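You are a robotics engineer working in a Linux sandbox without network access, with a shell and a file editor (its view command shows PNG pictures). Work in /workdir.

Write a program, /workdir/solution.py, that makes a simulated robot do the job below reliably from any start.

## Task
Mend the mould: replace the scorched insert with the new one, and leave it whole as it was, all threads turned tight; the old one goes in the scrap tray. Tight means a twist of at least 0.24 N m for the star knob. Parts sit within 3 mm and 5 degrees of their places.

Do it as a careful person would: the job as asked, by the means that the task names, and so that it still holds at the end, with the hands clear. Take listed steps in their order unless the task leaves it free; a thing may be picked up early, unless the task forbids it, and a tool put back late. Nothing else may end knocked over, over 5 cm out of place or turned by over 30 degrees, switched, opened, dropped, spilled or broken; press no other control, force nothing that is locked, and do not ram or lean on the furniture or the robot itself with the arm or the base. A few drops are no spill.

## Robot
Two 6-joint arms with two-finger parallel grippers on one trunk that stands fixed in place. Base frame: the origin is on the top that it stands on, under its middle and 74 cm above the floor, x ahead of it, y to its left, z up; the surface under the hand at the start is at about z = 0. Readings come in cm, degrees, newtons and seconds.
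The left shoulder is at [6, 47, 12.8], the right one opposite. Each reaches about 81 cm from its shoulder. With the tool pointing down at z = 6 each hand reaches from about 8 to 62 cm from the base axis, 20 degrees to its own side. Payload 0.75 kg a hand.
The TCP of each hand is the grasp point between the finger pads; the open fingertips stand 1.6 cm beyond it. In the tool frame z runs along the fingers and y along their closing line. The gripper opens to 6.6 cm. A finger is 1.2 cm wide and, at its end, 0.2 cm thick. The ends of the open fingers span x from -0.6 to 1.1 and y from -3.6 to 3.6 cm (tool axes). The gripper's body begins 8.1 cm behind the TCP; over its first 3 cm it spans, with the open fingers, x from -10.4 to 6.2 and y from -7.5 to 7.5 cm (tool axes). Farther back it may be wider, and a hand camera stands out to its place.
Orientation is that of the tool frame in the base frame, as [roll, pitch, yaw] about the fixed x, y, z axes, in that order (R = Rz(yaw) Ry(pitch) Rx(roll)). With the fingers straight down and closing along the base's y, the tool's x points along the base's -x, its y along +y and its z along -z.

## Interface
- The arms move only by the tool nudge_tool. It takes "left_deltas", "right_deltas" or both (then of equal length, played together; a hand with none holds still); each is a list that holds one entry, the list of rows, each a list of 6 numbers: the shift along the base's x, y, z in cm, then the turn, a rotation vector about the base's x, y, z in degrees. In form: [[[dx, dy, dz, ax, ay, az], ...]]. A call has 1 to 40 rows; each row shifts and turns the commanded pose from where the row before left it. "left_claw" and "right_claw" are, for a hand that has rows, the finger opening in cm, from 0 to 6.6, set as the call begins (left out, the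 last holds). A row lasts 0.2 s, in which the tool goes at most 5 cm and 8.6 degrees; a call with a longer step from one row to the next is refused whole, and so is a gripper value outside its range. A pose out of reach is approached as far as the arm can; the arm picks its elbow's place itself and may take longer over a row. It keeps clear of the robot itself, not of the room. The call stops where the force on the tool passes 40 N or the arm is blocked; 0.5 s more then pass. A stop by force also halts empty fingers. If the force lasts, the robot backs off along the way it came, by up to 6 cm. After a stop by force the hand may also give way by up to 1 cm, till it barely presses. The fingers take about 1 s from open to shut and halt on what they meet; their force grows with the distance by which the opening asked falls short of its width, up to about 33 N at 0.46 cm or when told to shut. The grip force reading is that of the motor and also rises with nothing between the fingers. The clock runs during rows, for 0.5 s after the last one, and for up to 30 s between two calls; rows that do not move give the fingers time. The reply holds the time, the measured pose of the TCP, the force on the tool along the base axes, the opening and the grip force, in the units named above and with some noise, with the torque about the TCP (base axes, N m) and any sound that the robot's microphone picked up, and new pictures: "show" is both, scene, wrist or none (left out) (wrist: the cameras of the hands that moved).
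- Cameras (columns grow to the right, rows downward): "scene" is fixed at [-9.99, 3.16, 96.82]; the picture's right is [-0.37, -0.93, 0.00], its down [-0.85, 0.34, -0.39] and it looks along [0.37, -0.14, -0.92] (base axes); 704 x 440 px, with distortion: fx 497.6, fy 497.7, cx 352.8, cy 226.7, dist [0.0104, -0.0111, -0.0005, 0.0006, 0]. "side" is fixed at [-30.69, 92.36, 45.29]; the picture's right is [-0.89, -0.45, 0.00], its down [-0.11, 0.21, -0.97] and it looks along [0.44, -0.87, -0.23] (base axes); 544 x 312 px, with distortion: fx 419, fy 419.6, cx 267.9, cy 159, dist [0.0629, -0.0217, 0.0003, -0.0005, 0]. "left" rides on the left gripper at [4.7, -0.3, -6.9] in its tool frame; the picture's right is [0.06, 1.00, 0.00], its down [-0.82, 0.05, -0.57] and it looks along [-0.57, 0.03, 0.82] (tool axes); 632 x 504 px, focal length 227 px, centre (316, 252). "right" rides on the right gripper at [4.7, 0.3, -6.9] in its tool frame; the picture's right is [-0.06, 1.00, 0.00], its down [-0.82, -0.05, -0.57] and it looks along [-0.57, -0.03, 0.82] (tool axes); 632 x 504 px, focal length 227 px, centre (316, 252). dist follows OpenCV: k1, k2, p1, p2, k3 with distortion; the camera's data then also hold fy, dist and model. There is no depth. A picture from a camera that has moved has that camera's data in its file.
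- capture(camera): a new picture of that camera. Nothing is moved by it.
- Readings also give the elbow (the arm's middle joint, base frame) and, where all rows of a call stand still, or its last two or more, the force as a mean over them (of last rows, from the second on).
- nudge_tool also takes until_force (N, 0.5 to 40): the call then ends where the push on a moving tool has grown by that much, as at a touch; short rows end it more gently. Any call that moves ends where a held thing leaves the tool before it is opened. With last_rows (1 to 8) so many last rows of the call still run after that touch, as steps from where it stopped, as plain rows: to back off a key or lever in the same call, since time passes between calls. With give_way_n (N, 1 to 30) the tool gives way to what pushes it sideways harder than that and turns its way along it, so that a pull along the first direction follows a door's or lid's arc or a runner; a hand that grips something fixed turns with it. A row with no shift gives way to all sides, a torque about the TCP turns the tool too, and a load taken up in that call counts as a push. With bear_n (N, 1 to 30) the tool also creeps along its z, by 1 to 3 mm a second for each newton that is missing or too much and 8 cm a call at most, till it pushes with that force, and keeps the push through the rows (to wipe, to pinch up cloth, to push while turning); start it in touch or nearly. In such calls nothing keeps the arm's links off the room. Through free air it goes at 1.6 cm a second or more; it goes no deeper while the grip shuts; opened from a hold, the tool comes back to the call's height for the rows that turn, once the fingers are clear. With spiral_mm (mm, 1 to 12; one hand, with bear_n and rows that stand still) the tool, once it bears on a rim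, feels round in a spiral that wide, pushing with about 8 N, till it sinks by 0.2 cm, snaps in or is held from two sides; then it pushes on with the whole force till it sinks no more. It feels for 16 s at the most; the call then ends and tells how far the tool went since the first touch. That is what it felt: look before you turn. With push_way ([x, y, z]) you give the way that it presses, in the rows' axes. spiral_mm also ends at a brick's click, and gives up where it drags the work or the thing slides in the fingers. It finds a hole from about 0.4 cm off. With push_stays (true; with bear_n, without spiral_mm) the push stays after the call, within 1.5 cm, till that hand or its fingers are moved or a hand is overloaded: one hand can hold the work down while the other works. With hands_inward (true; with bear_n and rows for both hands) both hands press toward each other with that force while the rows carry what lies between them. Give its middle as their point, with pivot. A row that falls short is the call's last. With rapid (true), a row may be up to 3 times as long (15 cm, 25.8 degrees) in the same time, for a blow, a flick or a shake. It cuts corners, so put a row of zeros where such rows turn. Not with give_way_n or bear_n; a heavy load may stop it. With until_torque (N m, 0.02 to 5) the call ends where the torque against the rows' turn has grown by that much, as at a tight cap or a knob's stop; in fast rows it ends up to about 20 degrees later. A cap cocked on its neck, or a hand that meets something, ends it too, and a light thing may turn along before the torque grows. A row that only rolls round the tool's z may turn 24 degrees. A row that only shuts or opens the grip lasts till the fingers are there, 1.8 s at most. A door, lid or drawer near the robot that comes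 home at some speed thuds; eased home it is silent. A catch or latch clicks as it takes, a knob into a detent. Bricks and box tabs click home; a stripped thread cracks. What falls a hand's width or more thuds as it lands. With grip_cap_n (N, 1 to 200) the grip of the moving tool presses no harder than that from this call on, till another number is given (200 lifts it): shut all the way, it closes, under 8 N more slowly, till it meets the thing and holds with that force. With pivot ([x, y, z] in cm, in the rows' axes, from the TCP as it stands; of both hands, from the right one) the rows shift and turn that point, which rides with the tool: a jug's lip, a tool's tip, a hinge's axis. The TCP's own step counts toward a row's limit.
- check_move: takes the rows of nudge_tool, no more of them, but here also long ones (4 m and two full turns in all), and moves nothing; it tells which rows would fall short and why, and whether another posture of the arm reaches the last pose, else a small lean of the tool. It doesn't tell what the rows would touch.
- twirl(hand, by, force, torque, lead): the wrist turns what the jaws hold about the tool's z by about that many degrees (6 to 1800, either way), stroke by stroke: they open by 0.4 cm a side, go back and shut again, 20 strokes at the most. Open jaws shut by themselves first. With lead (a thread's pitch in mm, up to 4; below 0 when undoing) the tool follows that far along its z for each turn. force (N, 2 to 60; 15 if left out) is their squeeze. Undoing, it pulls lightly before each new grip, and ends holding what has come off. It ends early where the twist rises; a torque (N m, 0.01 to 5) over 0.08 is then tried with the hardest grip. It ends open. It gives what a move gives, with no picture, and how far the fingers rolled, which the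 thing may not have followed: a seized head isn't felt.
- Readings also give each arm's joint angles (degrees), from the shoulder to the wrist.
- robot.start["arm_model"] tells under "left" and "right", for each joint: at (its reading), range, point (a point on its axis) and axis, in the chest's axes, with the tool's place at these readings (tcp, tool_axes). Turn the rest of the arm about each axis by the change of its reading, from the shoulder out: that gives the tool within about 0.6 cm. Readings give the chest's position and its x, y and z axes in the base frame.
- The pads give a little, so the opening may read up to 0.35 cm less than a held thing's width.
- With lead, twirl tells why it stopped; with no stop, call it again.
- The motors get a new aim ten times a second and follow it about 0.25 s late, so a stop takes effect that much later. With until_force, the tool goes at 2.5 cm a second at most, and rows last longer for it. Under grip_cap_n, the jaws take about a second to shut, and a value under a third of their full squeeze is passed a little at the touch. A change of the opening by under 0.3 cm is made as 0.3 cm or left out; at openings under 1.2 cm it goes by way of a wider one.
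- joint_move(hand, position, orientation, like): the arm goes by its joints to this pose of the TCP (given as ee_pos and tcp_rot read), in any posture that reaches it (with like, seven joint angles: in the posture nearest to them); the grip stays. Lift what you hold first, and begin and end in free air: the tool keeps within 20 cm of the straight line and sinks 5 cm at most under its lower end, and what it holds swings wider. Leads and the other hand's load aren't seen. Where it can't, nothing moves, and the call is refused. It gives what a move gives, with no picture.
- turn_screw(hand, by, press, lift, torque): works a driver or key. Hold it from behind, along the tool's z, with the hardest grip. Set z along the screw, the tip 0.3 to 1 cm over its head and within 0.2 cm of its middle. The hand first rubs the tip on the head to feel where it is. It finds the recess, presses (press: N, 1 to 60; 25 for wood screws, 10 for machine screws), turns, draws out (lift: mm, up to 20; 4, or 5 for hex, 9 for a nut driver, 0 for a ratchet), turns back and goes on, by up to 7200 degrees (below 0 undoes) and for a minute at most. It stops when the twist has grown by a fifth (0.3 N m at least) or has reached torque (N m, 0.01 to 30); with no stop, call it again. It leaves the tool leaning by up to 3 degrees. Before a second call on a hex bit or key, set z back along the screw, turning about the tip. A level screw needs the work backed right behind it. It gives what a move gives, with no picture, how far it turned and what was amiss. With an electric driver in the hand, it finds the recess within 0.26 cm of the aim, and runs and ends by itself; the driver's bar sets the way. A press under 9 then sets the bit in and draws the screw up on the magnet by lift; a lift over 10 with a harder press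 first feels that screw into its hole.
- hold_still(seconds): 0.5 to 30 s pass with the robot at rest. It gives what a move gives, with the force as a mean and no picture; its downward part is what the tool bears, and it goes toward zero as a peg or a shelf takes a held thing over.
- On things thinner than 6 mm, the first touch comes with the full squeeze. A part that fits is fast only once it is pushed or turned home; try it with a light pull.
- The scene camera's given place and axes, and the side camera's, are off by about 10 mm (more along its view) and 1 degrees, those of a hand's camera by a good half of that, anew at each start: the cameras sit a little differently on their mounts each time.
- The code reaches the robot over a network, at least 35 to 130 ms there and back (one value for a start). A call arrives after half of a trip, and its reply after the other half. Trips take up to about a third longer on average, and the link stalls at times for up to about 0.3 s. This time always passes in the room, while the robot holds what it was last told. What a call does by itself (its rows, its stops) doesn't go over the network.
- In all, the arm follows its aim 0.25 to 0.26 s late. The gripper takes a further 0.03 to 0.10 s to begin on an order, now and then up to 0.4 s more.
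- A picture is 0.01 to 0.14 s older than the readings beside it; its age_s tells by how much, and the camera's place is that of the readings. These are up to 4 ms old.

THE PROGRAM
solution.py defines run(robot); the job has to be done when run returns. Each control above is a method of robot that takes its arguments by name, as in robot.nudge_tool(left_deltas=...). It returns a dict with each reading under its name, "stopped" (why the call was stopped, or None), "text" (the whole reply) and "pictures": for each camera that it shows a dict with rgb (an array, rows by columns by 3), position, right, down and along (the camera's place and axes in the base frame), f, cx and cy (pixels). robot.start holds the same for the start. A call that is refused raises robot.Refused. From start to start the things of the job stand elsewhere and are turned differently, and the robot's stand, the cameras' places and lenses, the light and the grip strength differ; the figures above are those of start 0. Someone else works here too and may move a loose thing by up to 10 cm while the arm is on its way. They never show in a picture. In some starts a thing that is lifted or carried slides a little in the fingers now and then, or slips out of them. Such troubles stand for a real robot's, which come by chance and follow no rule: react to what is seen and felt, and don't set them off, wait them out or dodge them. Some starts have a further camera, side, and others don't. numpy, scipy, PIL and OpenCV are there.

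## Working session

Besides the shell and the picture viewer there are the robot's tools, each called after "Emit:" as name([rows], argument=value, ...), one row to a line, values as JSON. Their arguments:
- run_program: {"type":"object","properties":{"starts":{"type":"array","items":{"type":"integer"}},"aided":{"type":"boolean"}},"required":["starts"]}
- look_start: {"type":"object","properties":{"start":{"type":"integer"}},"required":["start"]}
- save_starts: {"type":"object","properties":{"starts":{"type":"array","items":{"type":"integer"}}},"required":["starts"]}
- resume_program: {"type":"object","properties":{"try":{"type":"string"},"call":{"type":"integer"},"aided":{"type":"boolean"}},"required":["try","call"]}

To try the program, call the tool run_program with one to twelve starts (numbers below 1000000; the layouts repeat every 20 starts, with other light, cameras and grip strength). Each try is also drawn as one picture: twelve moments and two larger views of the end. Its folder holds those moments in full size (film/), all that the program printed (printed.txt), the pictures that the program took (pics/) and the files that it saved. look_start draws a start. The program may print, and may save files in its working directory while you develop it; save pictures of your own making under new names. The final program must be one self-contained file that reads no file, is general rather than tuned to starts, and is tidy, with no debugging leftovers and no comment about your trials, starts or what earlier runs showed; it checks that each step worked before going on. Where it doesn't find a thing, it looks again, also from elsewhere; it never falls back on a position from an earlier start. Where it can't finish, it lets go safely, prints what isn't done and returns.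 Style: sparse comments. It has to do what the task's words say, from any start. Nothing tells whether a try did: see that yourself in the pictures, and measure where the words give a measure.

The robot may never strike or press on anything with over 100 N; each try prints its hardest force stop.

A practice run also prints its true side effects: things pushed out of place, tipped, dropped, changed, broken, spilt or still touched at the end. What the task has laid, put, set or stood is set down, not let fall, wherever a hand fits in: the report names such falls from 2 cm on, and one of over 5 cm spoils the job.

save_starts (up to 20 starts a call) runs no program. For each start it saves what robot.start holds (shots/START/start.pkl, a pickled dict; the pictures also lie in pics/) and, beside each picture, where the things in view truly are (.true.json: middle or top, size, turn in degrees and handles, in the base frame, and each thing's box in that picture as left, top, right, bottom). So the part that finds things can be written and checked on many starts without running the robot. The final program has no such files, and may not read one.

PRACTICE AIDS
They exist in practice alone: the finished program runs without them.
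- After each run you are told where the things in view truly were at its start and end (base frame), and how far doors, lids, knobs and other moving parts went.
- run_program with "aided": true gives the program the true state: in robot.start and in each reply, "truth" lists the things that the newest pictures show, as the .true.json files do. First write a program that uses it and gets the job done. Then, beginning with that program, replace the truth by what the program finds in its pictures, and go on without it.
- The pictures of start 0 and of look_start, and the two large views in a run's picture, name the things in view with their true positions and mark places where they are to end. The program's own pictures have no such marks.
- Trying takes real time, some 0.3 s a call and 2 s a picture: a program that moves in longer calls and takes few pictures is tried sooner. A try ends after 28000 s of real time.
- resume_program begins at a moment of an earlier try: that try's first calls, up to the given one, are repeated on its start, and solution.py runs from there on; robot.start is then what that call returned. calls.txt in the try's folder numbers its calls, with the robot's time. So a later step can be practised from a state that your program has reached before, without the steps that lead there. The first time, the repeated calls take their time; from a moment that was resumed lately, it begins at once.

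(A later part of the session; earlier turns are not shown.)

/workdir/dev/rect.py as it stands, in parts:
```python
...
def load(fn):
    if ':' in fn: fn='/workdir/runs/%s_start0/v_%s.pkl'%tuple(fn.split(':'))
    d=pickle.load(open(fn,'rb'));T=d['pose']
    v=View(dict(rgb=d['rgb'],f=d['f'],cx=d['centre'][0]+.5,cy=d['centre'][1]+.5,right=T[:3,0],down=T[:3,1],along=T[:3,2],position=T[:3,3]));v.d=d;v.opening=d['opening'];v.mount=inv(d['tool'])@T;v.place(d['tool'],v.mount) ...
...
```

```bash
cd /workdir; cat runs/018_start61/log.txt; echo; cut -c1-220 runs/018_start60/log.txt | grep -v '  feel' | head -230
```

```text
   0     0 ===== 0 survey real 0.00
   6     9 mount [ 4.88 -0.54 -7.19] 0.57
  13    20 mount [ 5.21  0.57 -7.4 ] 0.55
  24    40 mould [22.15 -5.29 -0.37  0.9  -1.16  1.18] 0.54
  26    71 locate left [ 0.7   0.64  0.23 -1.3   1.    0.47] change [ 0.7   0.64  0.23 -1.3   1.    0.47] 0.50 464
  26    71 FAILED Traceback (most recent call last):
  File "/workdir/dev/drive.py", line 46, in drive
    (J.attempt(f,*args) if hasattr(J,'attempt') else f(*args));J.step+=1
                                                     ~^^^^^^^
  File "/workdir/dev/job.py", line 473, in survey
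    arm.go(hand_down(self.mould.pose[:3, 3] + [-1, y * arm.side, 16], 0), speed=3)
    ~~~~~~^^^^^^^^^^^^^^^^^^^^^^^^^^^^^^^^^^^^^^^^^^^^^^^^^^^^^^^^^^^^^^^^^^^^^^^^
  File "/workdir/dev/core.py", line 567, in go
    for after in self.path(goals, q, speed):
                 ~~~~~~~~~^^^^^^^^^^^^^^^^^
  File "/workdir/dev/core.py", line 543, in path
    raise Trouble('a place is out of reach')
core.Trouble: a place is out of reach


   0     0 ===== 0 survey real 0.00
   6    10 mount [ 5.1  -0.48 -7.83] 0.54
  13    20 mount [ 5.14  0.24 -7.89] 0.56
  24    40 mould [ 21.75  -0.89   0.12  -1.     1.42 177.69] 0.52
  26    70 locate left [ 0.94  0.16  0.01 -0.33  0.57 -0.49] change [ 0.94  0.16  0.01 -0.33  0.57 -0.49] 0.47 464
  28    73 locate left [ 0.58  0.19 -0.   -0.03  0.8  -0.77] change [-0.35  0.03 -0.02  0.3   0.23 -0.28] 0.47 452
  31    81 locate right [ 0.43 -0.21  0.15  0.25  0.99 -0.56] change [ 0.43 -0.21  0.15  0.25  0.99 -0.56] 0.51 445
  33    84 locate right [ 0.89 -0.18  0.24 -0.03  0.93 -0.49] change [ 0.46  0.03  0.09 -0.29 -0.06  0.08] 0.53 409
  34    87 anchor [21.02 -0.85  0.    0.    0.   -0.05] [array([-0.07,  0.19, -0.  , -0.05,  0.8 ,  1.48]), array([ 0.07, -0.19,  0.24, -0.05,  0.93,  1.77])]
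  34    87 view [ 0.07  0.03 -0.04 -0.56 -0.05 -0.29] 0.42 360
  34    87 view [ 0.03  0.1  -0.15 -0.39 -0.1  -0.23] 0.48 464
  34    87 view [ 0.08  0.01 -0.05  0.3   0.26  0.35] 0.45 390
  34    87 view [ 0.02 -0.1  -0.22  0.21 -0.08  0.32] 0.53 460
  34    87 scrap tray [ 25.29 -26.76   0.12   0.04   0.25  80.28] 0.64 136
  34    87 insert [ 14.75 -14.83   0.14  -0.05  -0.01  98.98] 0.71 104
  34    87 ===== 1 undo real 83.30
  35    92 travel left [17.18 33.2  19.99] [21.03  6.55 14.1 ] yaw -0.05 z 14.10 0 [np.float64(14.1), np.float64(14.6), np.float64(15.1), np.float64(15.6)]
  37    95 locate left [-0.08  0.18  0.03 -0.37  0.72  1.78] change [-0.01 -0.01  0.03 -0.32 -0.08  0.29] 0.47 432
  39    98 locate left [-0.1   0.18  0.02 -0.38  0.72  1.9 ] change [-0.02  0.01 -0.01 -0.02  0.    0.13] 0.47 435
  39    98 settled left 0 [ 0.05  0.13 -0.32  0.39  0.08 -0.36]
  41   100 locate left [-0.11  0.19  0.07 -0.41  0.53  1.99] change [-0.01  0.01  0.05 -0.03 -0.2   0.08] 0.48 321
  42   101 settled left 1 [-0.06 -0.01 -0.1   0.12  0.08  0.06]
  45   106 stroke left 180 3.16 0.05 [-0.6 -1.9  2.5] [-0.05 -0.1   2.19]
  49   115 stroke left 300 3.16 0.08 [-2.3  4.8  5.4] [0.   0.12 2.07]
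  53   125 stroke left 300 2.97 0.07 [-0.9  4.1  2.6] [-0.01  0.08  1.94]
  56   129 locate left [-0.07  0.19  0.08 -0.35  0.69  2.01] change [0.04 0.   0.01 0.06 0.17 0.02] 0.48 270
  59   132 settled left 3 [-0.01  0.04 -0.11  0.15  0.11 -0.3 ]
  62   139 stroke left 300 3.16 0.00 [ 1.2 -5.8 -0.2] [-0.01 -0.09  2.68]
  66   148 stroke left 300 3.11 0.10 [-0.4  0.6 -3.5] [ 0.01 -0.15  2.8 ]
  70   157 stroke left 300 3.02 0.05 [-2.1  2.2  0.7] [-0.03 -0.13  2.9 ]
  73   160 locate left [-0.08  0.18  0.07 -0.33  0.7   1.92] change [-0.01 -0.01 -0.01  0.02  0.   -0.09] 0.48 344
  75   162 settled left 2 [-0.02 -0.02 -0.05  0.15  0.21  0.09]
  78   170 stroke left 300 3.22 0.03 [-3.4  7.  -0.7] [ 0.01 -0.09  2.21]
  82   179 stroke left 300 3.02 0.02 [-1.5  2.   1.6] [-0.   -0.13  2.08]
  87   185 travel left [21.12  6.42  8.79] [21.39 14.07  3.52] yaw -37.99 z 9.07 0 [np.float64(9.1), np.float64(9.6), np.float64(10.1), np.float64(10.6)]
  89   191 inspect left star knob [-0.17  0.03  1.97] [-0.25 -0.59 91.7 ] 0.48 82
      true-fit [ 0.01 -0.07 -0.11] true [21.5, 14.1, 2.2] yaw -100.00 tilt 1 fit tilt 0.75 mould [21. -1.] -0.00
  90   192 settled left 1 [ 0.05 -0.14  0.13 -0.18 -0.03  0.14]
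  92   195 lower star knob 0.08 0
  96   199 sight left star knob [21.44 14.24  0.09  0.01 -0.08 -1.17] 0.51 95
      true-fit [-0.   -0.1  -0.04] true [21.4, 14.0, 1.2] yaw -91.00 tilt 0 fit tilt 0.08 mould [21. -1.] -0.00
  96   199 ===== 2 undo real 174.94
  97   200 travel left [21.31 14.21  4.79] [18. 33. 20.] yaw -30.00 z 4.79 0 [np.float64(4.8), np.float64(5.3), np.float64(5.8), np.float64(6.3)]
  98   203 travel right [ 16.91 -33.24  19.87] [21.01 -8.25 14.1 ] yaw -0.05 z 14.10 0 [np.float64(14.1), np.float64(14.6), np.float64(15.1), np.float64(15.6)]
 100   207 locate right [ 0.03 -0.16  0.19 -0.05  1.12  1.57] change [-0.04  0.03 -0.05  0.    0.2  -0.2 ] 0.53 424
 102   209 locate right [ 0.03 -0.16  0.18  0.07  1.12  1.4 ] change [-0.01  0.   -0.01  0.12 -0.01 -0.16] 0.56 392
 102   209 settled right 0 [ 0.05  0.07  0.32  0.14 -0.02 -0.35]
 104   211 locate right [ 0.02 -0.18  0.2   0.22  1.07  1.46] change [-0.   -0.02  0.02  0.14 -0.05  0.06] 0.54 290
 105   212 settled right 1 [ 0.04  0.    0.01  0.01 -0.07  0.39]
 108   217 stroke right 180 3.19 0.05 [ -5.5 -11.4  11.2] [-0.2  -0.18  2.36]
 112   226 stroke right 300 2.97 0.03 [ 3.7  3.3 -0.1] [0.51 0.63 2.28]
 116   236 stroke right 300 3.05 0.02 [ 0.4 -1.9  0.7] [0.32 0.38 2.14]
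 119   240 locate right [-0.08 -0.42  0.19  0.16  1.12  1.24] change [-0.11 -0.24 -0.01 -0.06  0.05 -0.22] 0.55 281
 124   245 settled right 5 [-0.    0.06  0.02  0.15 -0.12 -0.3 ]
 127   251 stroke right 300 3.22 0.03 [-1.5  0.9  9.3] [-0.17 -0.14  2.13]
 131   260 stroke right 300 2.97 0.02 [-1.1  0.6  7.4] [-0.16 -0.15  2.01]
 135   269 stroke right 300 3.19 0.09 [-2.3 -2.   3.9] [-0.19 -0.18  1.84]
 138   274 locate right [-0.09 -0.37  0.18  0.18  1.1   1.26] change [-0.01  0.04 -0.01  0.03 -0.02  0.02] 0.55 263
 139   276 settled right 1 [ 0.02 -0.01 -0.11  0.02  0.1   0.01]
 142   281 stroke right 300 3.11 0.03 [-1.2 -2.5 -4.8] [0.02 0.07 2.69]
 146   290 stroke right 300 3.02 -0.06 [-2.1 -2.8 -3. ] [0.19 0.07 2.99]
 150   295 travel right [21.19 -8.1   9.72] [30.68 -8.58  4.43] yaw 160.84 z 9.98 0 [np.float64(10.0), np.float64(10.5), np.float64(11.0), np.float64(11.5)]
 152   299 inspect right star knob [-0.24 -0.03  2.77] [   0.44   -0.72 -121.82] 0.49 71
      true-fit [ 0.04  0.12 -0.11] true [30.6, -8.5, 2.3] yaw -48.00 tilt 0 fit tilt 0.56 mould [21.1 -0.8] -0.00
 153   301 settled right 1 [-0.04 -0.03  0.13  0.01 -0.12  0.47]
 156   304 lower star knob 0.09 0
 160   308 sight right star knob [30.52 -8.54  0.1  -0.02  0.04 -0.75] 0.55 92
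      true-fit [-0.01  0.08 -0.05] true [30.6, -8.4, 1.2] yaw -30.00 tilt 0 fit tilt 0.04 mould [21.1 -0.8] -0.00
 160   308 ===== 3 open_mould real 267.33
 161   310 travel right [30.72 -8.49  6.27] [ 18. -33.  20.] yaw 30.00 z 6.27 0 [np.float64(6.3), np.float64(11.4), np.float64(7.3), np.float64(7.8)]
 162   315 travel left [18.06 32.93 20.35] [21.02 -0.85 13.6 ] yaw -0.05 z 13.60 0 [np.float64(13.6), np.float64(14.1), np.float64(14.6), np.float64(15.1)]
 164   319 locate left [-0.15 -0.03  0.04 -0.22  0.78  1.37] change [-0.07 -0.21  0.02  0.11  0.08 -0.55] 0.51 389
 166   321 locate left [-0.18 -0.03  0.07 -0.23  0.59  1.57] change [-0.03 -0.    0.03 -0.01 -0.19  0.2 ] 0.54 407
 166   321 settled left 0 [ 0.24 -0.01 -0.04 -0.06  0.11 -0.22]
 168   324 locate left [-0.19 -0.04  0.07 -0.25  0.54  1.61] change [-0.02 -0.01 -0.   -0.02 -0.05  0.05] 0.51 376
 174   330 settled left 6 [-0.01 -0.06  0.12 -0.24 -0.04  0.03]
 185   342 inspect left top plate [0.01 0.01 3.19] [ 0.07 -0.14 -0.04] 0.52 280
      true-fit [ 0.   -0.01 -0.  ] true [21.2, -0.7, 8.5] yaw -90.00 tilt 0 fit tilt 0.35 mould [21.1 -0.8] -0.00
 185   342 travel left [21.14 -0.75  9.84] [32.02 12.49  4.69] yaw -0.03 z 10.29 0 [np.float64(10.3), np.float64(10.8), np.float64(11.3), np.float64(11.8)]
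 187   347 inspect left top plate [0.01 0.01 3.18] [ 0.09 -0.49 -0.03] 0.48 280
      true-fit [ 0.02 -0.02 -0.05] true [32.2, 12.5, 3.5] yaw -90.00 tilt 1 fit tilt 0.60 mould [21.1 -0.8] -0.00
 188   348 settled left 1 [-0.02  0.03 -0.06  0.15  0.14  0.07]
 193   354 lower top plate -0.02 0
 197   358 sight left top plate [32.12 12.43 -0.01  0.21 -0.2   0.27] 0.48 301
      true-fit [ 0.02 -0.09 -0.04] true [32.2, 12.4, 1.8] yaw -89.00 tilt 0 fit tilt 0.29 mould [21.1 -0.8] -0.00
 197   358 ===== 4 find_scorched real 310.23
 198   361 travel left [32.06 12.46  6.14] [18. 33. 20.] yaw -30.00 z 6.29 0 [np.float64(6.3), np.float64(6.8), np.float64(7.3), np.float64(7.8)]
 199   364 travel right [ 17.93 -33.18  20.11] [21.02 -2.85 13.  ] yaw -0.05 z 13.00 0 [np.float64(13.0), np.float64(13.5), np.float64(14.0), np.float64(14.5)]
 201   368 locate right [ 0.03 -0.39  0.22  0.06  1.37  1.42] change [ 0.12 -0.01  0.09 -0.13  0.27  0.17] 0.63 632
 201   368 shine [3.36 3.36 2.32 3.38]
 201   368 ===== 5 scrap real 316.53
 202   369 travel right [21.07 -2.71 13.1 ] [21.02 -2.25 10.85] yaw 89.95 z 10.85 0 [np.float64(10.8), np.float64(11.4), np.float64(11.8), np.float64(12.4)]
 204   373 locate right [ 0.03 -0.38  0.25  0.12  1.38  1.36] change [ 0.    0.    0.03  0.06  0.   -0.06] 0.59 613
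 206   375 locate right [ 0.01 -0.38  0.23  0.08  1.29  1.3 ] change [-0.03  0.01 -0.02 -0.04 -0.09 -0.06] 0.56 568
 206   375 settled right 0 [ 0.02  0.03 -0.03  0.04  0.11  0.04]
 208   378 locate right [-0.   -0.4   0.22  0.1   1.24  1.19] change [-0.01 -0.02 -0.01  0.02 -0.05 -0.11] 0.54 513
 209   379 settled right 1 [-0.01  0.08  0.07 -0.19  0.06 -0.04]
 218   389 inspect right scorched insert [-0.12  0.    2.93] [ 0.   -0.34  0.12] 0.51 132
      true-fit [-0.03 -0.03  0.09] true [21.0, -2.3, 4.3] yaw -90.00 tilt 0 fit tilt 0.04 mould [21.1 -0.8] -0.00
 218   389 travel right [20.95 -2.43  5.94] [ 25.27 -26.86  10.93] yaw 80.40 z 9.98 0 [np.float64(10.0), np.float64(10.5), np.float64(11.0), np.float64(11.5)]
 220   394 sight right scrap tray [ 25.44 -27.62   0.07  -0.06   0.12  79.98] 0.69 89
      true-fit [ 0.05  0.26 -0.07] true [25.6, -27.3, 1.4] yaw -100.00 tilt 0 fit tilt 0.13 mould [21.1 -0.8] -0.00
 220   394 travel right [ 25.23 -26.72  10.9 ] [ 25.43 -27.71   6.93] yaw 80.10 z 6.93 0 [np.float64(6.9), np.float64(7.4), np.float64(7.9), np.float64(8.4)]
 222   398 sight right scrap tray [ 25.44 -27.59   0.06  -0.1    0.22  80.16] 0.69 92
      true-fit [ 0.05  0.23 -0.06] true [25.6, -27.3, 1.4] yaw -100.00 tilt 0 fit tilt 0.23 mould [21.1 -0.8] -0.00
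 223   399 inspect right scorched insert [-0.12 -0.02  2.92] [ 0.12 -0.43  0.12] 0.57 131
      true-fit [-0.18  0.1  -0.1 ] true [25.3, -27.1, 5.3] yaw -100.00 tilt 0 fit tilt 0.53 mould [21.1 -0.8] -0.00
 228   406 lower scorched insert 0.47 0.40
 233   411 in tray 6.75
 233   411 ===== 6 fit_new real 353.95
 234   412 travel right [ 25.56 -27.62  11.33] [ 14.75 -14.83   9.95] yaw 98.98 z 9.95 0 [np.float64(10.0), np.float64(10.4), np.float64(11.0), np.float64(11.4)]
 236   415 sight right insert [ 14.69 -15.08   0.14   0.36  -0.08 101.39] 0.59 156
      true-fit [-0.09  0.03 -0.14] true [14.7, -15.0, 1.2] yaw 101.00 tilt 0 fit tilt 0.32 mould [21.1 -0.8] -0.00
 237   417 settled right 1 [-0.07 -0.02 -0.04 -0.24  0.06  0.2 ]
 238   418 sight right insert [ 14.65 -15.04  -0.03   0.42  -0.33 100.88] 0.58 156
      true-fit [-0.05  0.    0.03] true [14.7, -15.0, 1.2] yaw 101.00 tilt 0 fit tilt 0.47 mould [21.1 -0.8] -0.00
 238   418 settled right 0 [-0.1   0.03 -0.03 -0.14  0.08 -0.31]
 240   420 sight right insert [ 14.67 -15.01  -0.04   0.19  -0.15 100.98] 0.54 156
      true-fit [-0.06 -0.03  0.04] true [14.7, -15.0, 1.2] yaw 101.00 tilt 0 fit tilt 0.21 mould [21.1 -0.8] -0.00
 243   424 settled right 3 [-0.02  0.06  0.1  -0.04  0.09  0.09]
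 246   426 inspect right insert [-0.02 -0.01  2.87] [ 0.01 -0.04 -0.17] 0.51 132
      true-fit [0.02 0.03 0.03] true [14.8, -14.9, 2.8] yaw 101.00 tilt 0 fit tilt 0.04 mould [21.1 -0.8] -0.00
 246   426 travel right [ 14.69 -15.     4.44] [21.01 -2.28 10.37] yaw 89.77 z 9.92 0 [np.float64(9.9), np.float64(10.4), np.float64(10.9), np.float64(11.4)]
 248   431 inspect right insert [-0.05 -0.01  2.86] [-0.04 -0.67 -0.13] 0.56 132
      true-fit [ 0.01 -0.08  0.07] true [21.2, -2.3, 8.6] yaw 90.00 tilt 0 fit tilt 0.61 mould [21.1 -0.8] -0.00
 248   431 locate right [-0.01 -0.38  0.25  0.05  1.23  1.39] change [-0.01  0.01  0.   -0.05 -0.01  0.2 ] 0.58 339
 249   432 settled right 1 [-0.    0.1   0.05  0.02  0.03  0.41]
 250   433 inspect right insert [-0.01  0.01  2.8 ] [-0.28 -0.49 -0.18] 0.50 132
      true-fit [ 0.01 -0.06  0.03] true [21.1, -2.4, 5.5] yaw 90.00 tilt 1 fit tilt 0.28 mould [21.1 -0.8] -0.00
 250   433 locate right [ 0.   -0.38  0.26  0.02  1.35  1.25] change [ 0.01  0.01  0.   -0.03  0.12 -0.15] 0.55 378
 251   434 settled right 1 [ 0.02  0.12  0.08  0.31 -0.13  0.2 ]
 252   435 inspect right insert [0.   0.02 2.78] [-0.44 -0.59 -0.23] 0.45 132
      true-fit [-0.06 -0.05 -0.02] true [21.0, -2.4, 4.1] yaw 90.00 tilt 1 fit tilt 0.37 mould [21.1 -0.8] -0.00
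 252   435 locate right [-0.02 -0.38  0.23  0.04  1.34  1.21] change [-0.02 -0.   -0.03  0.02 -0.01 -0.04] 0.53 386
 254   437 settled right 2 [ 0.01 -0.05  0.05 -0.    0.12 -0.11]
 262   447 lower insert 1.52 1.40
 267   452 locate right [-0.   -0.39  0.24  0.09  1.29  1.22] change [ 0.02 -0.01  0.01  0.05 -0.06  0.02] 0.57 484
 267   452 measure insert [-0.01  0.06 -0.06  1.16  0.79 -0.62] 0.57 118 [0.5707586407661438, 0.26559633016586304]
      true-fit [-0.   -0.04  0.06] true [21.1, -2.2, 2.6] yaw 90.00 tilt 0 fit tilt 1.40 mould [21.1 -0.8] -0.00
 267   452 ===== 7 close_mould real 388.65
 268   453 travel right [21.15 -2.19  7.7 ] [ 18. -33.  20.] yaw 30.00 z 7.70 0 [np.float64(7.7), np.float64(9.2), np.float64(8.7), np.float64(9.2)]
 269   457 travel left [17.91 33.12 20.09] [32.12 12.43 10.3 ] yaw 0.27 z 10.30 0 [np.float64(10.3), np.float64(10.8), np.float64(11.3), np.float64(11.8)]
 271   460 sight left top plate [  32.13   12.48   -0.      0.61    0.36 -179.6 ] 0.57 254
      true-fit [ 0.02 -0.14 -0.05] true [32.2, 12.4, 1.8] yaw -89.00 tilt 0 fit tilt 0.45 mould [21.1 -0.8] -0.00
 272   464 settled left 1 [-0.04 -0.09 -0.03  0.05 -0.04 -0.22]
 273   465 sight left top plate [32.11 12.44 -0.02  0.26 -0.29  0.33] 0.48 309
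      true-fit [ 0.03 -0.1  -0.03] true [32.2, 12.4, 1.8] yaw -89.00 tilt 0 fit tilt 0.39 mould [21.1 -0.8] -0.00
 273   465 settled left 0 [-0.05 -0.15 -0.02  0.05 -0.04 -0.28]
 275   470 sight left top plate [32.12  6.57  0.01 -0.35 -0.37  0.15] 0.25 216
 275   470 travel left [32.12 12.44  3.47] [32.11 12.44 10.3 ] yaw 0.33 z 6.13 0 [np.float64(6.1), np.float64(6.6), np.float64(7.1), np.float64(7.6)]
 276   474 travel left [32.05 12.47 10.31] [30.  6. 30.] yaw -0.00 z 10.31 0 [np.float64(10.3), np.float64(10.8), np.float64(11.3), np.float64(11.8)]
 278   477 find top plate 0.51 270
 278   477 travel left [29.77  6.1  29.88] [31.96 12.36 10.3 ] yaw 1.33 z 10.30 0 [np.float64(10.3), np.float64(10.8), np.float64(11.3), np.float64(11.8)]
 280   483 sight left top plate [32.14 12.47  0.02  0.25 -0.29  0.38] 0.57 243
      true-fit [ 0.   -0.13 -0.07] true [32.2, 12.4, 1.8] yaw -89.00 tilt 0 fit tilt 0.39 mould [21.1 -0.8] -0.00
 281   487 settled left 1 [-0.03 -0.05  0.31 -0.34 -0.45 -0.03]
 282   488 sight left top plate [32.13 12.44 -0.    0.24 -0.27  0.31] 0.47 301
      true-fit [ 0.01 -0.1  -0.05] true [32.2, 12.4, 1.8] yaw -89.00 tilt 0 fit tilt 0.36 mould [21.1 -0.8] -0.00
 282   488 settled left 0 [-0.04 -0.1   0.33 -0.34 -0.45 -0.1 ]
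 284   492 sight left top plate [32.15  6.42  0.03 -0.39 -0.34  0.17] 0.23 223
 284   492 travel left [32.18 12.55  3.52] [32.13 12.44 10.3 ] yaw 0.31 z 6.30 0 [np.float64(6.3), np.float64(6.8), np.float64(7.3), np.float64(7.8)]
 285   496 travel left [32.19 12.25 10.62] [30.  6. 30.] yaw -0.00 z 10.62 0 [np.float64(10.6), np.float64(11.1), np.float64(11.6), np.float64(12.1)]
 287   499 find top plate 0.52 270
 287   499 travel left [30.16  5.97 30.01] [31.93 12.36 10.3 ] yaw 1.39 z 10.30 0 [np.float64(10.3), np.float64(10.8), np.float64(11.3), np.float64(11.8)]
 289   506 sight left top plate [  32.12   12.46    0.01    0.56    0.29 -179.62] 0.59 255
      true-fit [ 0.02 -0.12 -0.06] true [32.2, 12.4, 1.8] yaw -89.00 tilt 0 fit tilt 0.40 mould [21.1 -0.8] -0.00
 290   510 settled left 1 [ 0.04 -0.1  -0.01  0.05  0.16 -0.23]
 291   510 sight left top plate [32.1  12.43  0.    0.24 -0.19  0.3 ] 0.47 300
      true-fit [ 0.04 -0.09 -0.05] true [32.2, 12.4, 1.8] yaw -89.00 tilt 0 fit tilt 0.30 mould [21.1 -0.8] -0.00
 291   510 settled left 0 [ 0.05 -0.17  0.19 -0.15 -0.04 -0.21]
 293   515 sight left top plate [32.13  6.61 -0.01  0.08 -0.27  0.24] 0.24 223
 293   515 travel left [32.11 12.49  3.62] [32.1  12.43 10.3 ] yaw 0.30 z 6.13 0 [np.float64(6.1), np.float64(6.6), np.float64(7.1), np.float64(7.6)]
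 294   519 travel left [32.05 12.59 10.04] [30.  6. 30.] yaw -0.00 z 10.04 0 [np.float64(10.0), np.float64(10.5), np.float64(11.0), np.float64(11.5)]
 296   522 find top plate 0.52 270
 296   522 travel left [30.05  5.84 29.84] [31.93 12.37 10.3 ] yaw 1.43 z 10.30 0 [np.float64(10.3), np.float64(10.8), np.float64(11.3), np.float64(11.8)]
 298   528 sight left top plate [32.11 12.45  0.01  0.24 -0.34  0.41] 0.59 259
      true-fit [ 0.03 -0.11 -0.06] true [32.2, 12.4, 1.8] yaw -89.00 tilt 0 fit tilt 0.42 mould [21.1 -0.8] -0.00
 299   533 settled left 1 [-0.05 -0.02 -0.1  -0.05 -0.15 -0.4 ]
 300   534 sight left top plate [32.12 12.42 -0.03  0.18 -0.28  0.18] 0.48 303
      true-fit [ 0.02 -0.08 -0.02] true [32.2, 12.4, 1.8] yaw -89.00 tilt 0 fit tilt 0.33 mould [21.1 -0.8] -0.00
 300   534 settled left 0 [-0.06 -0.03  0.    0.05 -0.04 -0.43]
 302   538 sight left top plate [32.13  6.58  0.03 -0.01 -0.27  0.19] 0.24 221
 302   538 travel left [32.11 12.49  3.61] [32.12 12.42 10.3 ] yaw 0.18 z 6.13 0 [np.float64(6.1), np.float64(6.6), np.float64(7.1), np.float64(7.6)]
 303   542 travel left [31.94 12.67 10.08] [30.  6. 30.] yaw -0.00 z 10.08 0 [np.float64(10.1), np.float64(10.6), np.float64(11.1), np.float64(11.6)]
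 305   545 find top plate 0.52 270
 305   545 travel left [29.93  6.08 30.02] [31.92 12.38 10.3 ] yaw 1.35 z 10.30 0 [np.float64(10.3), np.float64(10.8), np.float64(11.3), np.float64(11.8)]
 307   551 sight left top plate [32.12 12.47  0.03  0.2  -0.3   0.43] 0.57 248
      true-fit [ 0.02 -0.13 -0.08] true [32.2, 12.4, 1.8] yaw -89.00 tilt 0 fit tilt 0.36 mould [21.1 -0.8] -0.00
 308   555 settled left 1 [ 0.02  0.08  0.21 -0.05 -0.04 -0.19]
 309   556 sight left top plate [  32.11   12.44    0.      0.26    0.37 -179.68] 0.48 301
      true-fit [ 0.03 -0.09 -0.05] true [32.2, 12.4, 1.8] yaw -89.00 tilt 0 fit tilt 0.29 mould [21.1 -0.8] -0.00
 309   556 settled left 0 [ 0.01  0.02  0.24 -0.05 -0.04 -0.3 ]
 311   560 sight left top plate [32.12  6.37  0.06 -0.44 -0.26  0.13] 0.25 214
 311   560 travel left [32.06 12.55  3.46] [32.11 12.44 10.3 ] yaw 0.32 z 6.31 0 [np.float64(6.3), np.float64(6.8), np.float64(7.3), np.float64(7.8)]
 312   564 travel left [32.26 12.39 10.33] [30.  6. 30.] yaw -0.00 z 10.33 0 [np.float64(10.3), np.float64(10.8), np.float64(11.3), np.float64(11.8)]
 314   567 find top plate 0.51 270
 314   567 FAILED Traceback (most recent call last):
  File "/workdir/dev/drive.py", line 46, in drive
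    (J.attempt(f,*args) if hasattr(J,'attempt') else f(*args));J.step+=1
                                                     ~^^^^^^^
  File "/workdir/dev/job.py", line 650, in close_mould
    arm = self.fetch(self.plate, self.mould.pose)
  File "/workdir/dev/job.py", line 418, in fetch
    self.pick(arm, thing)
    ~~~~~~~~~^^^^^^^^^^^^
  File "/workdir/dev/job.py", line 360, in pick
    self.reach_for(arm, thing)
    ~~~~~~~~~~~~~~^^^^^^^^^^^^
  File "/workdir/dev/job.py", line 345, in reach_for
    raise Trouble(f'the {thing.name} does not stay in one place')
core.Trouble: the top plate does not stay in one place
```

View /workdir/runs/018_start60/film.png

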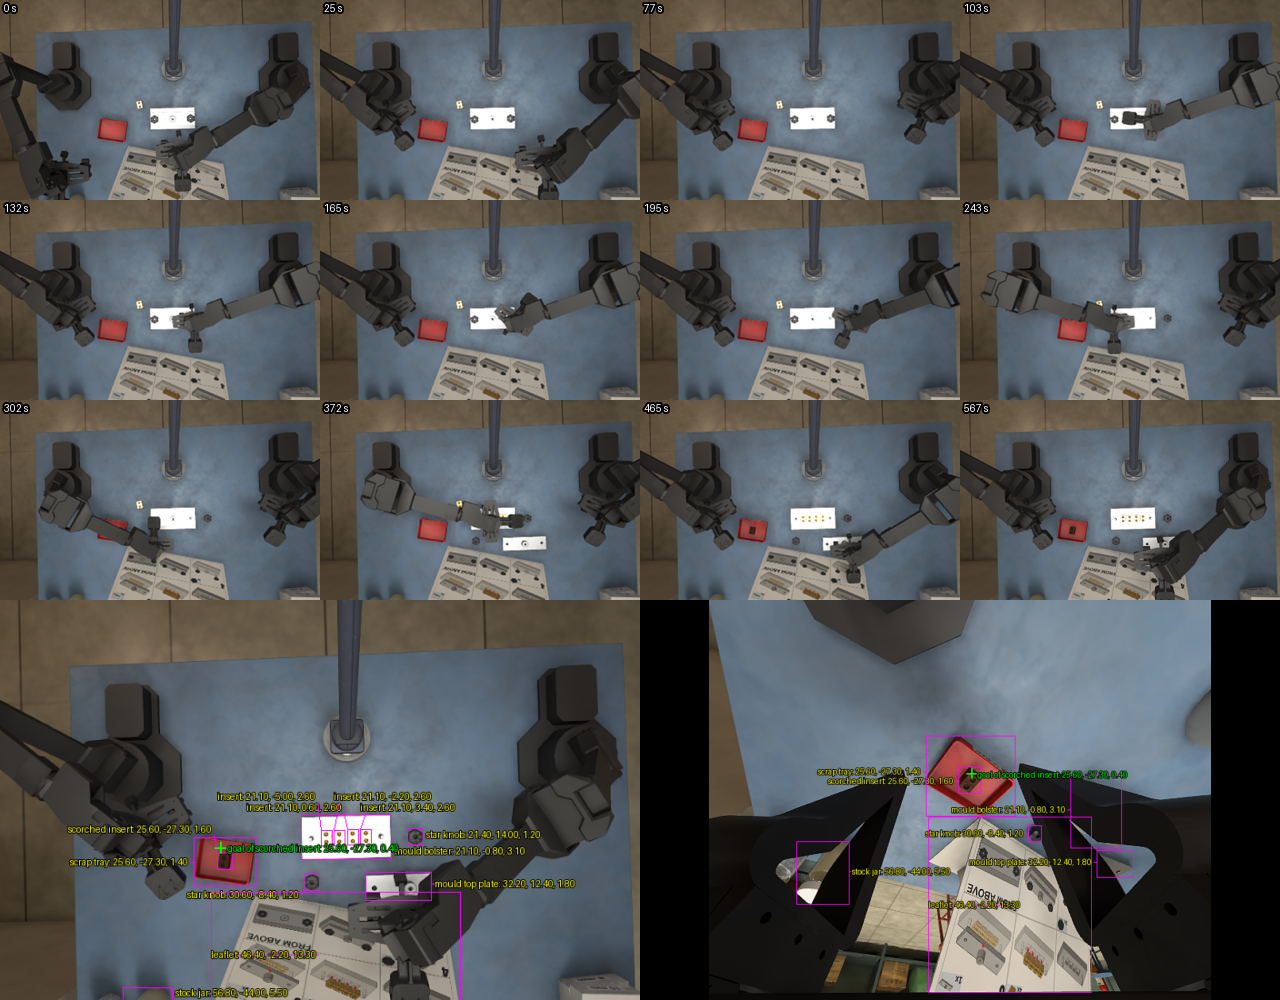

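```bash
cd /workdir; ls runs/018_start60/v/*.jpg | tr '\n' ' '; cat dev/mont.py dev/dbg.py; cd runs/018_start60/v; python3 - <<'E'
import pickle,cv2,numpy as np
ims=[]
for n in ['0275_sight','0240_sight','0267_measure','0024_locate']:
    try: d=pickle.load(open(n+'.pkl','rb'))
    except Exception as e: print(e);continue
    ims.append(cv2.imdecode(d['jpg'],1)[...,::-1])
ims.append(cv2.imread('../pics/'+sorted(__import__('os').listdir('../pics'))[11]) if 0 else ims[0])
cv2.imwrite('/workdir/m1.png',np.vstack([np.hstack(ims[:2]),np.hstack(ims[2:4])]))
E
```

```text
runs/018_start60/v/0026_locate.jpg runs/018_start60/v/0028_locate.jpg runs/018_start60/v/0031_locate.jpg runs/018_start60/v/0033_locate.jpg runs/018_start60/v/0037_locate.jpg runs/018_start60/v/0039_locate.jpg runs/018_start60/v/0041_locate.jpg runs/018_start60/v/0056_locate.jpg runs/018_start60/v/0073_locate.jpg runs/018_start60/v/0089_inspect.jpg runs/018_start60/v/0096_sight.jpg runs/018_start60/v/0100_locate.jpg runs/018_start60/v/0102_locate.jpg runs/018_start60/v/0104_locate.jpg runs/018_start60/v/0119_locate.jpg runs/018_start60/v/0138_locate.jpg runs/018_start60/v/0152_inspect.jpg runs/018_start60/v/0160_sight.jpg runs/018_start60/v/0164_locate.jpg runs/018_start60/v/0166_locate.jpg runs/018_start60/v/0168_locate.jpg runs/018_start60/v/0185_inspect.jpg runs/018_start60/v/0187_inspect.jpg runs/018_start60/v/0197_sight.jpg runs/018_start60/v/0201_locate.jpg runs/018_start60/v/0204_locate.jpg runs/018_start60/v/0206_locate.jpg runs/018_start60/v/0208_locate.jpg runs/018_start60/v/0218_inspect.jpg runs/018_start60/v/0220_sight.jpg runs/018_start60/v/0222_sight.jpg runs/018_start60/v/0223_inspect.jpg runs/018_start60/v/0233_tray.jpg runs/018_start60/v/0236_sight.jpg runs/018_start60/v/0238_sight.jpg runs/018_start60/v/0240_sight.jpg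 runs/018_start60/v/0246_inspect.jpg runs/018_start60/v/0248_inspect.jpg runs/018_start60/v/0248_locate.jpg runs/018_start60/v/0250_inspect.jpg runs/018_start60/v/0250_locate.jpg runs/018_start60/v/0252_inspect.jpg runs/018_start60/v/0252_locate.jpg runs/018_start60/v/0267_locate.jpg runs/018_start60/v/0267_measure.jpg runs/018_start60/v/0271_sight.jpg runs/018_start60/v/0273_sight.jpg runs/018_start60/v/0275_sight.jpg runs/018_start60/v/0278_find.jpg runs/018_start60/v/0280_sight.jpg runs/018_start60/v/0282_sight.jpg runs/018_start60/v/0284_sight.jpg runs/018_start60/v/0287_find.jpg runs/018_start60/v/0289_sight.jpg runs/018_start60/v/0291_sight.jpg runs/018_start60/v/0293_sight.jpg runs/018_start60/v/0296_find.jpg runs/018_start60/v/0298_sight.jpg runs/018_start60/v/0300_sight.jpg runs/018_start60/v/0302_sight.jpg runs/018_start60/v/0305_find.jpg runs/018_start60/v/0307_sight.jpg runs/018_start60/v/0309_sight.jpg runs/018_start60/v/0311_sight.jpg runs/018_start60/v/0314_find.jpg import sys
from PIL import Image, ImageDraw
def mont(files,out,cols=3,scale=1.0,crop=None):
    ims=[Image.open(f).convert('RGB') for f in files]
    if crop: ims=[i.crop(crop) for i in ims]
    ims=[i.resize((int(i.width*scale),int(i.height*scale)),Image.BICUBIC) for i in ims]
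    w=max(i.width for i in ims);h=max(i.height for i in ims)
    W=Image.new('RGB',(w*cols,h*((len(ims)+cols-1)//cols)))
    for k,i in enumerate(ims):
        ImageDraw.Draw(i).text((4,4),files[k].split('/')[-1],fill=(0,255,0))
        W.paste(i,(w*(k%cols),h*(k//cols)))
    W.save(out)
if __name__=='__main__':
    a=sys.argv[1:]
    cols=int(a[0]);sc=float(a[1]);crop=None
    if ',' in a[2]: crop=tuple(map(int,a[2].split(','))); a=a[1:]
    mont(a[2:],'/workdir/m1.png',cols,sc,crop)
import numpy as np,cv2,pickle,os
from PIL import Image
np.set_printoptions(precision=2,suppress=True,linewidth=200)
def logger(fn='log.txt'):
    f=open(fn,'a')
    def note(*a):
        print(*[('%.2f'%x if isinstance(x,(float,np.floating)) else x) for x in a],file=f,flush=True)
    return note
def draw(C,view,items,sc=2,blocks=()):
    im=cv2.resize(view.rgb,None,fx=sc,fy=sc,interpolation=cv2.INTER_CUBIC)
    for (shape,T),col in zip(items,[(0,255,0),(255,0,255),(0,255,255),(255,255,0),(255,0,0)]*3):
        P,_=C.seen_edges(view,shape,T,blocks)
        for u in view.project(C.apply(T,P)): cv2.circle(im,tuple(map(int,np.round(((u+.5)*sc-.5)*16))),14,col,-1,cv2.LINE_AA,4)
    return im
def save(im,fn): Image.fromarray(im).save(fn)
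def grid(ims,cols):
    ims=list(ims)+[np.zeros_like(ims[0])]*(-len(ims)%cols)
    return np.vstack([np.hstack(ims[k:k+cols]) for k in range(0,len(ims),cols)])
[Errno 2] No such file or directory: '0024_locate.pkl'
```

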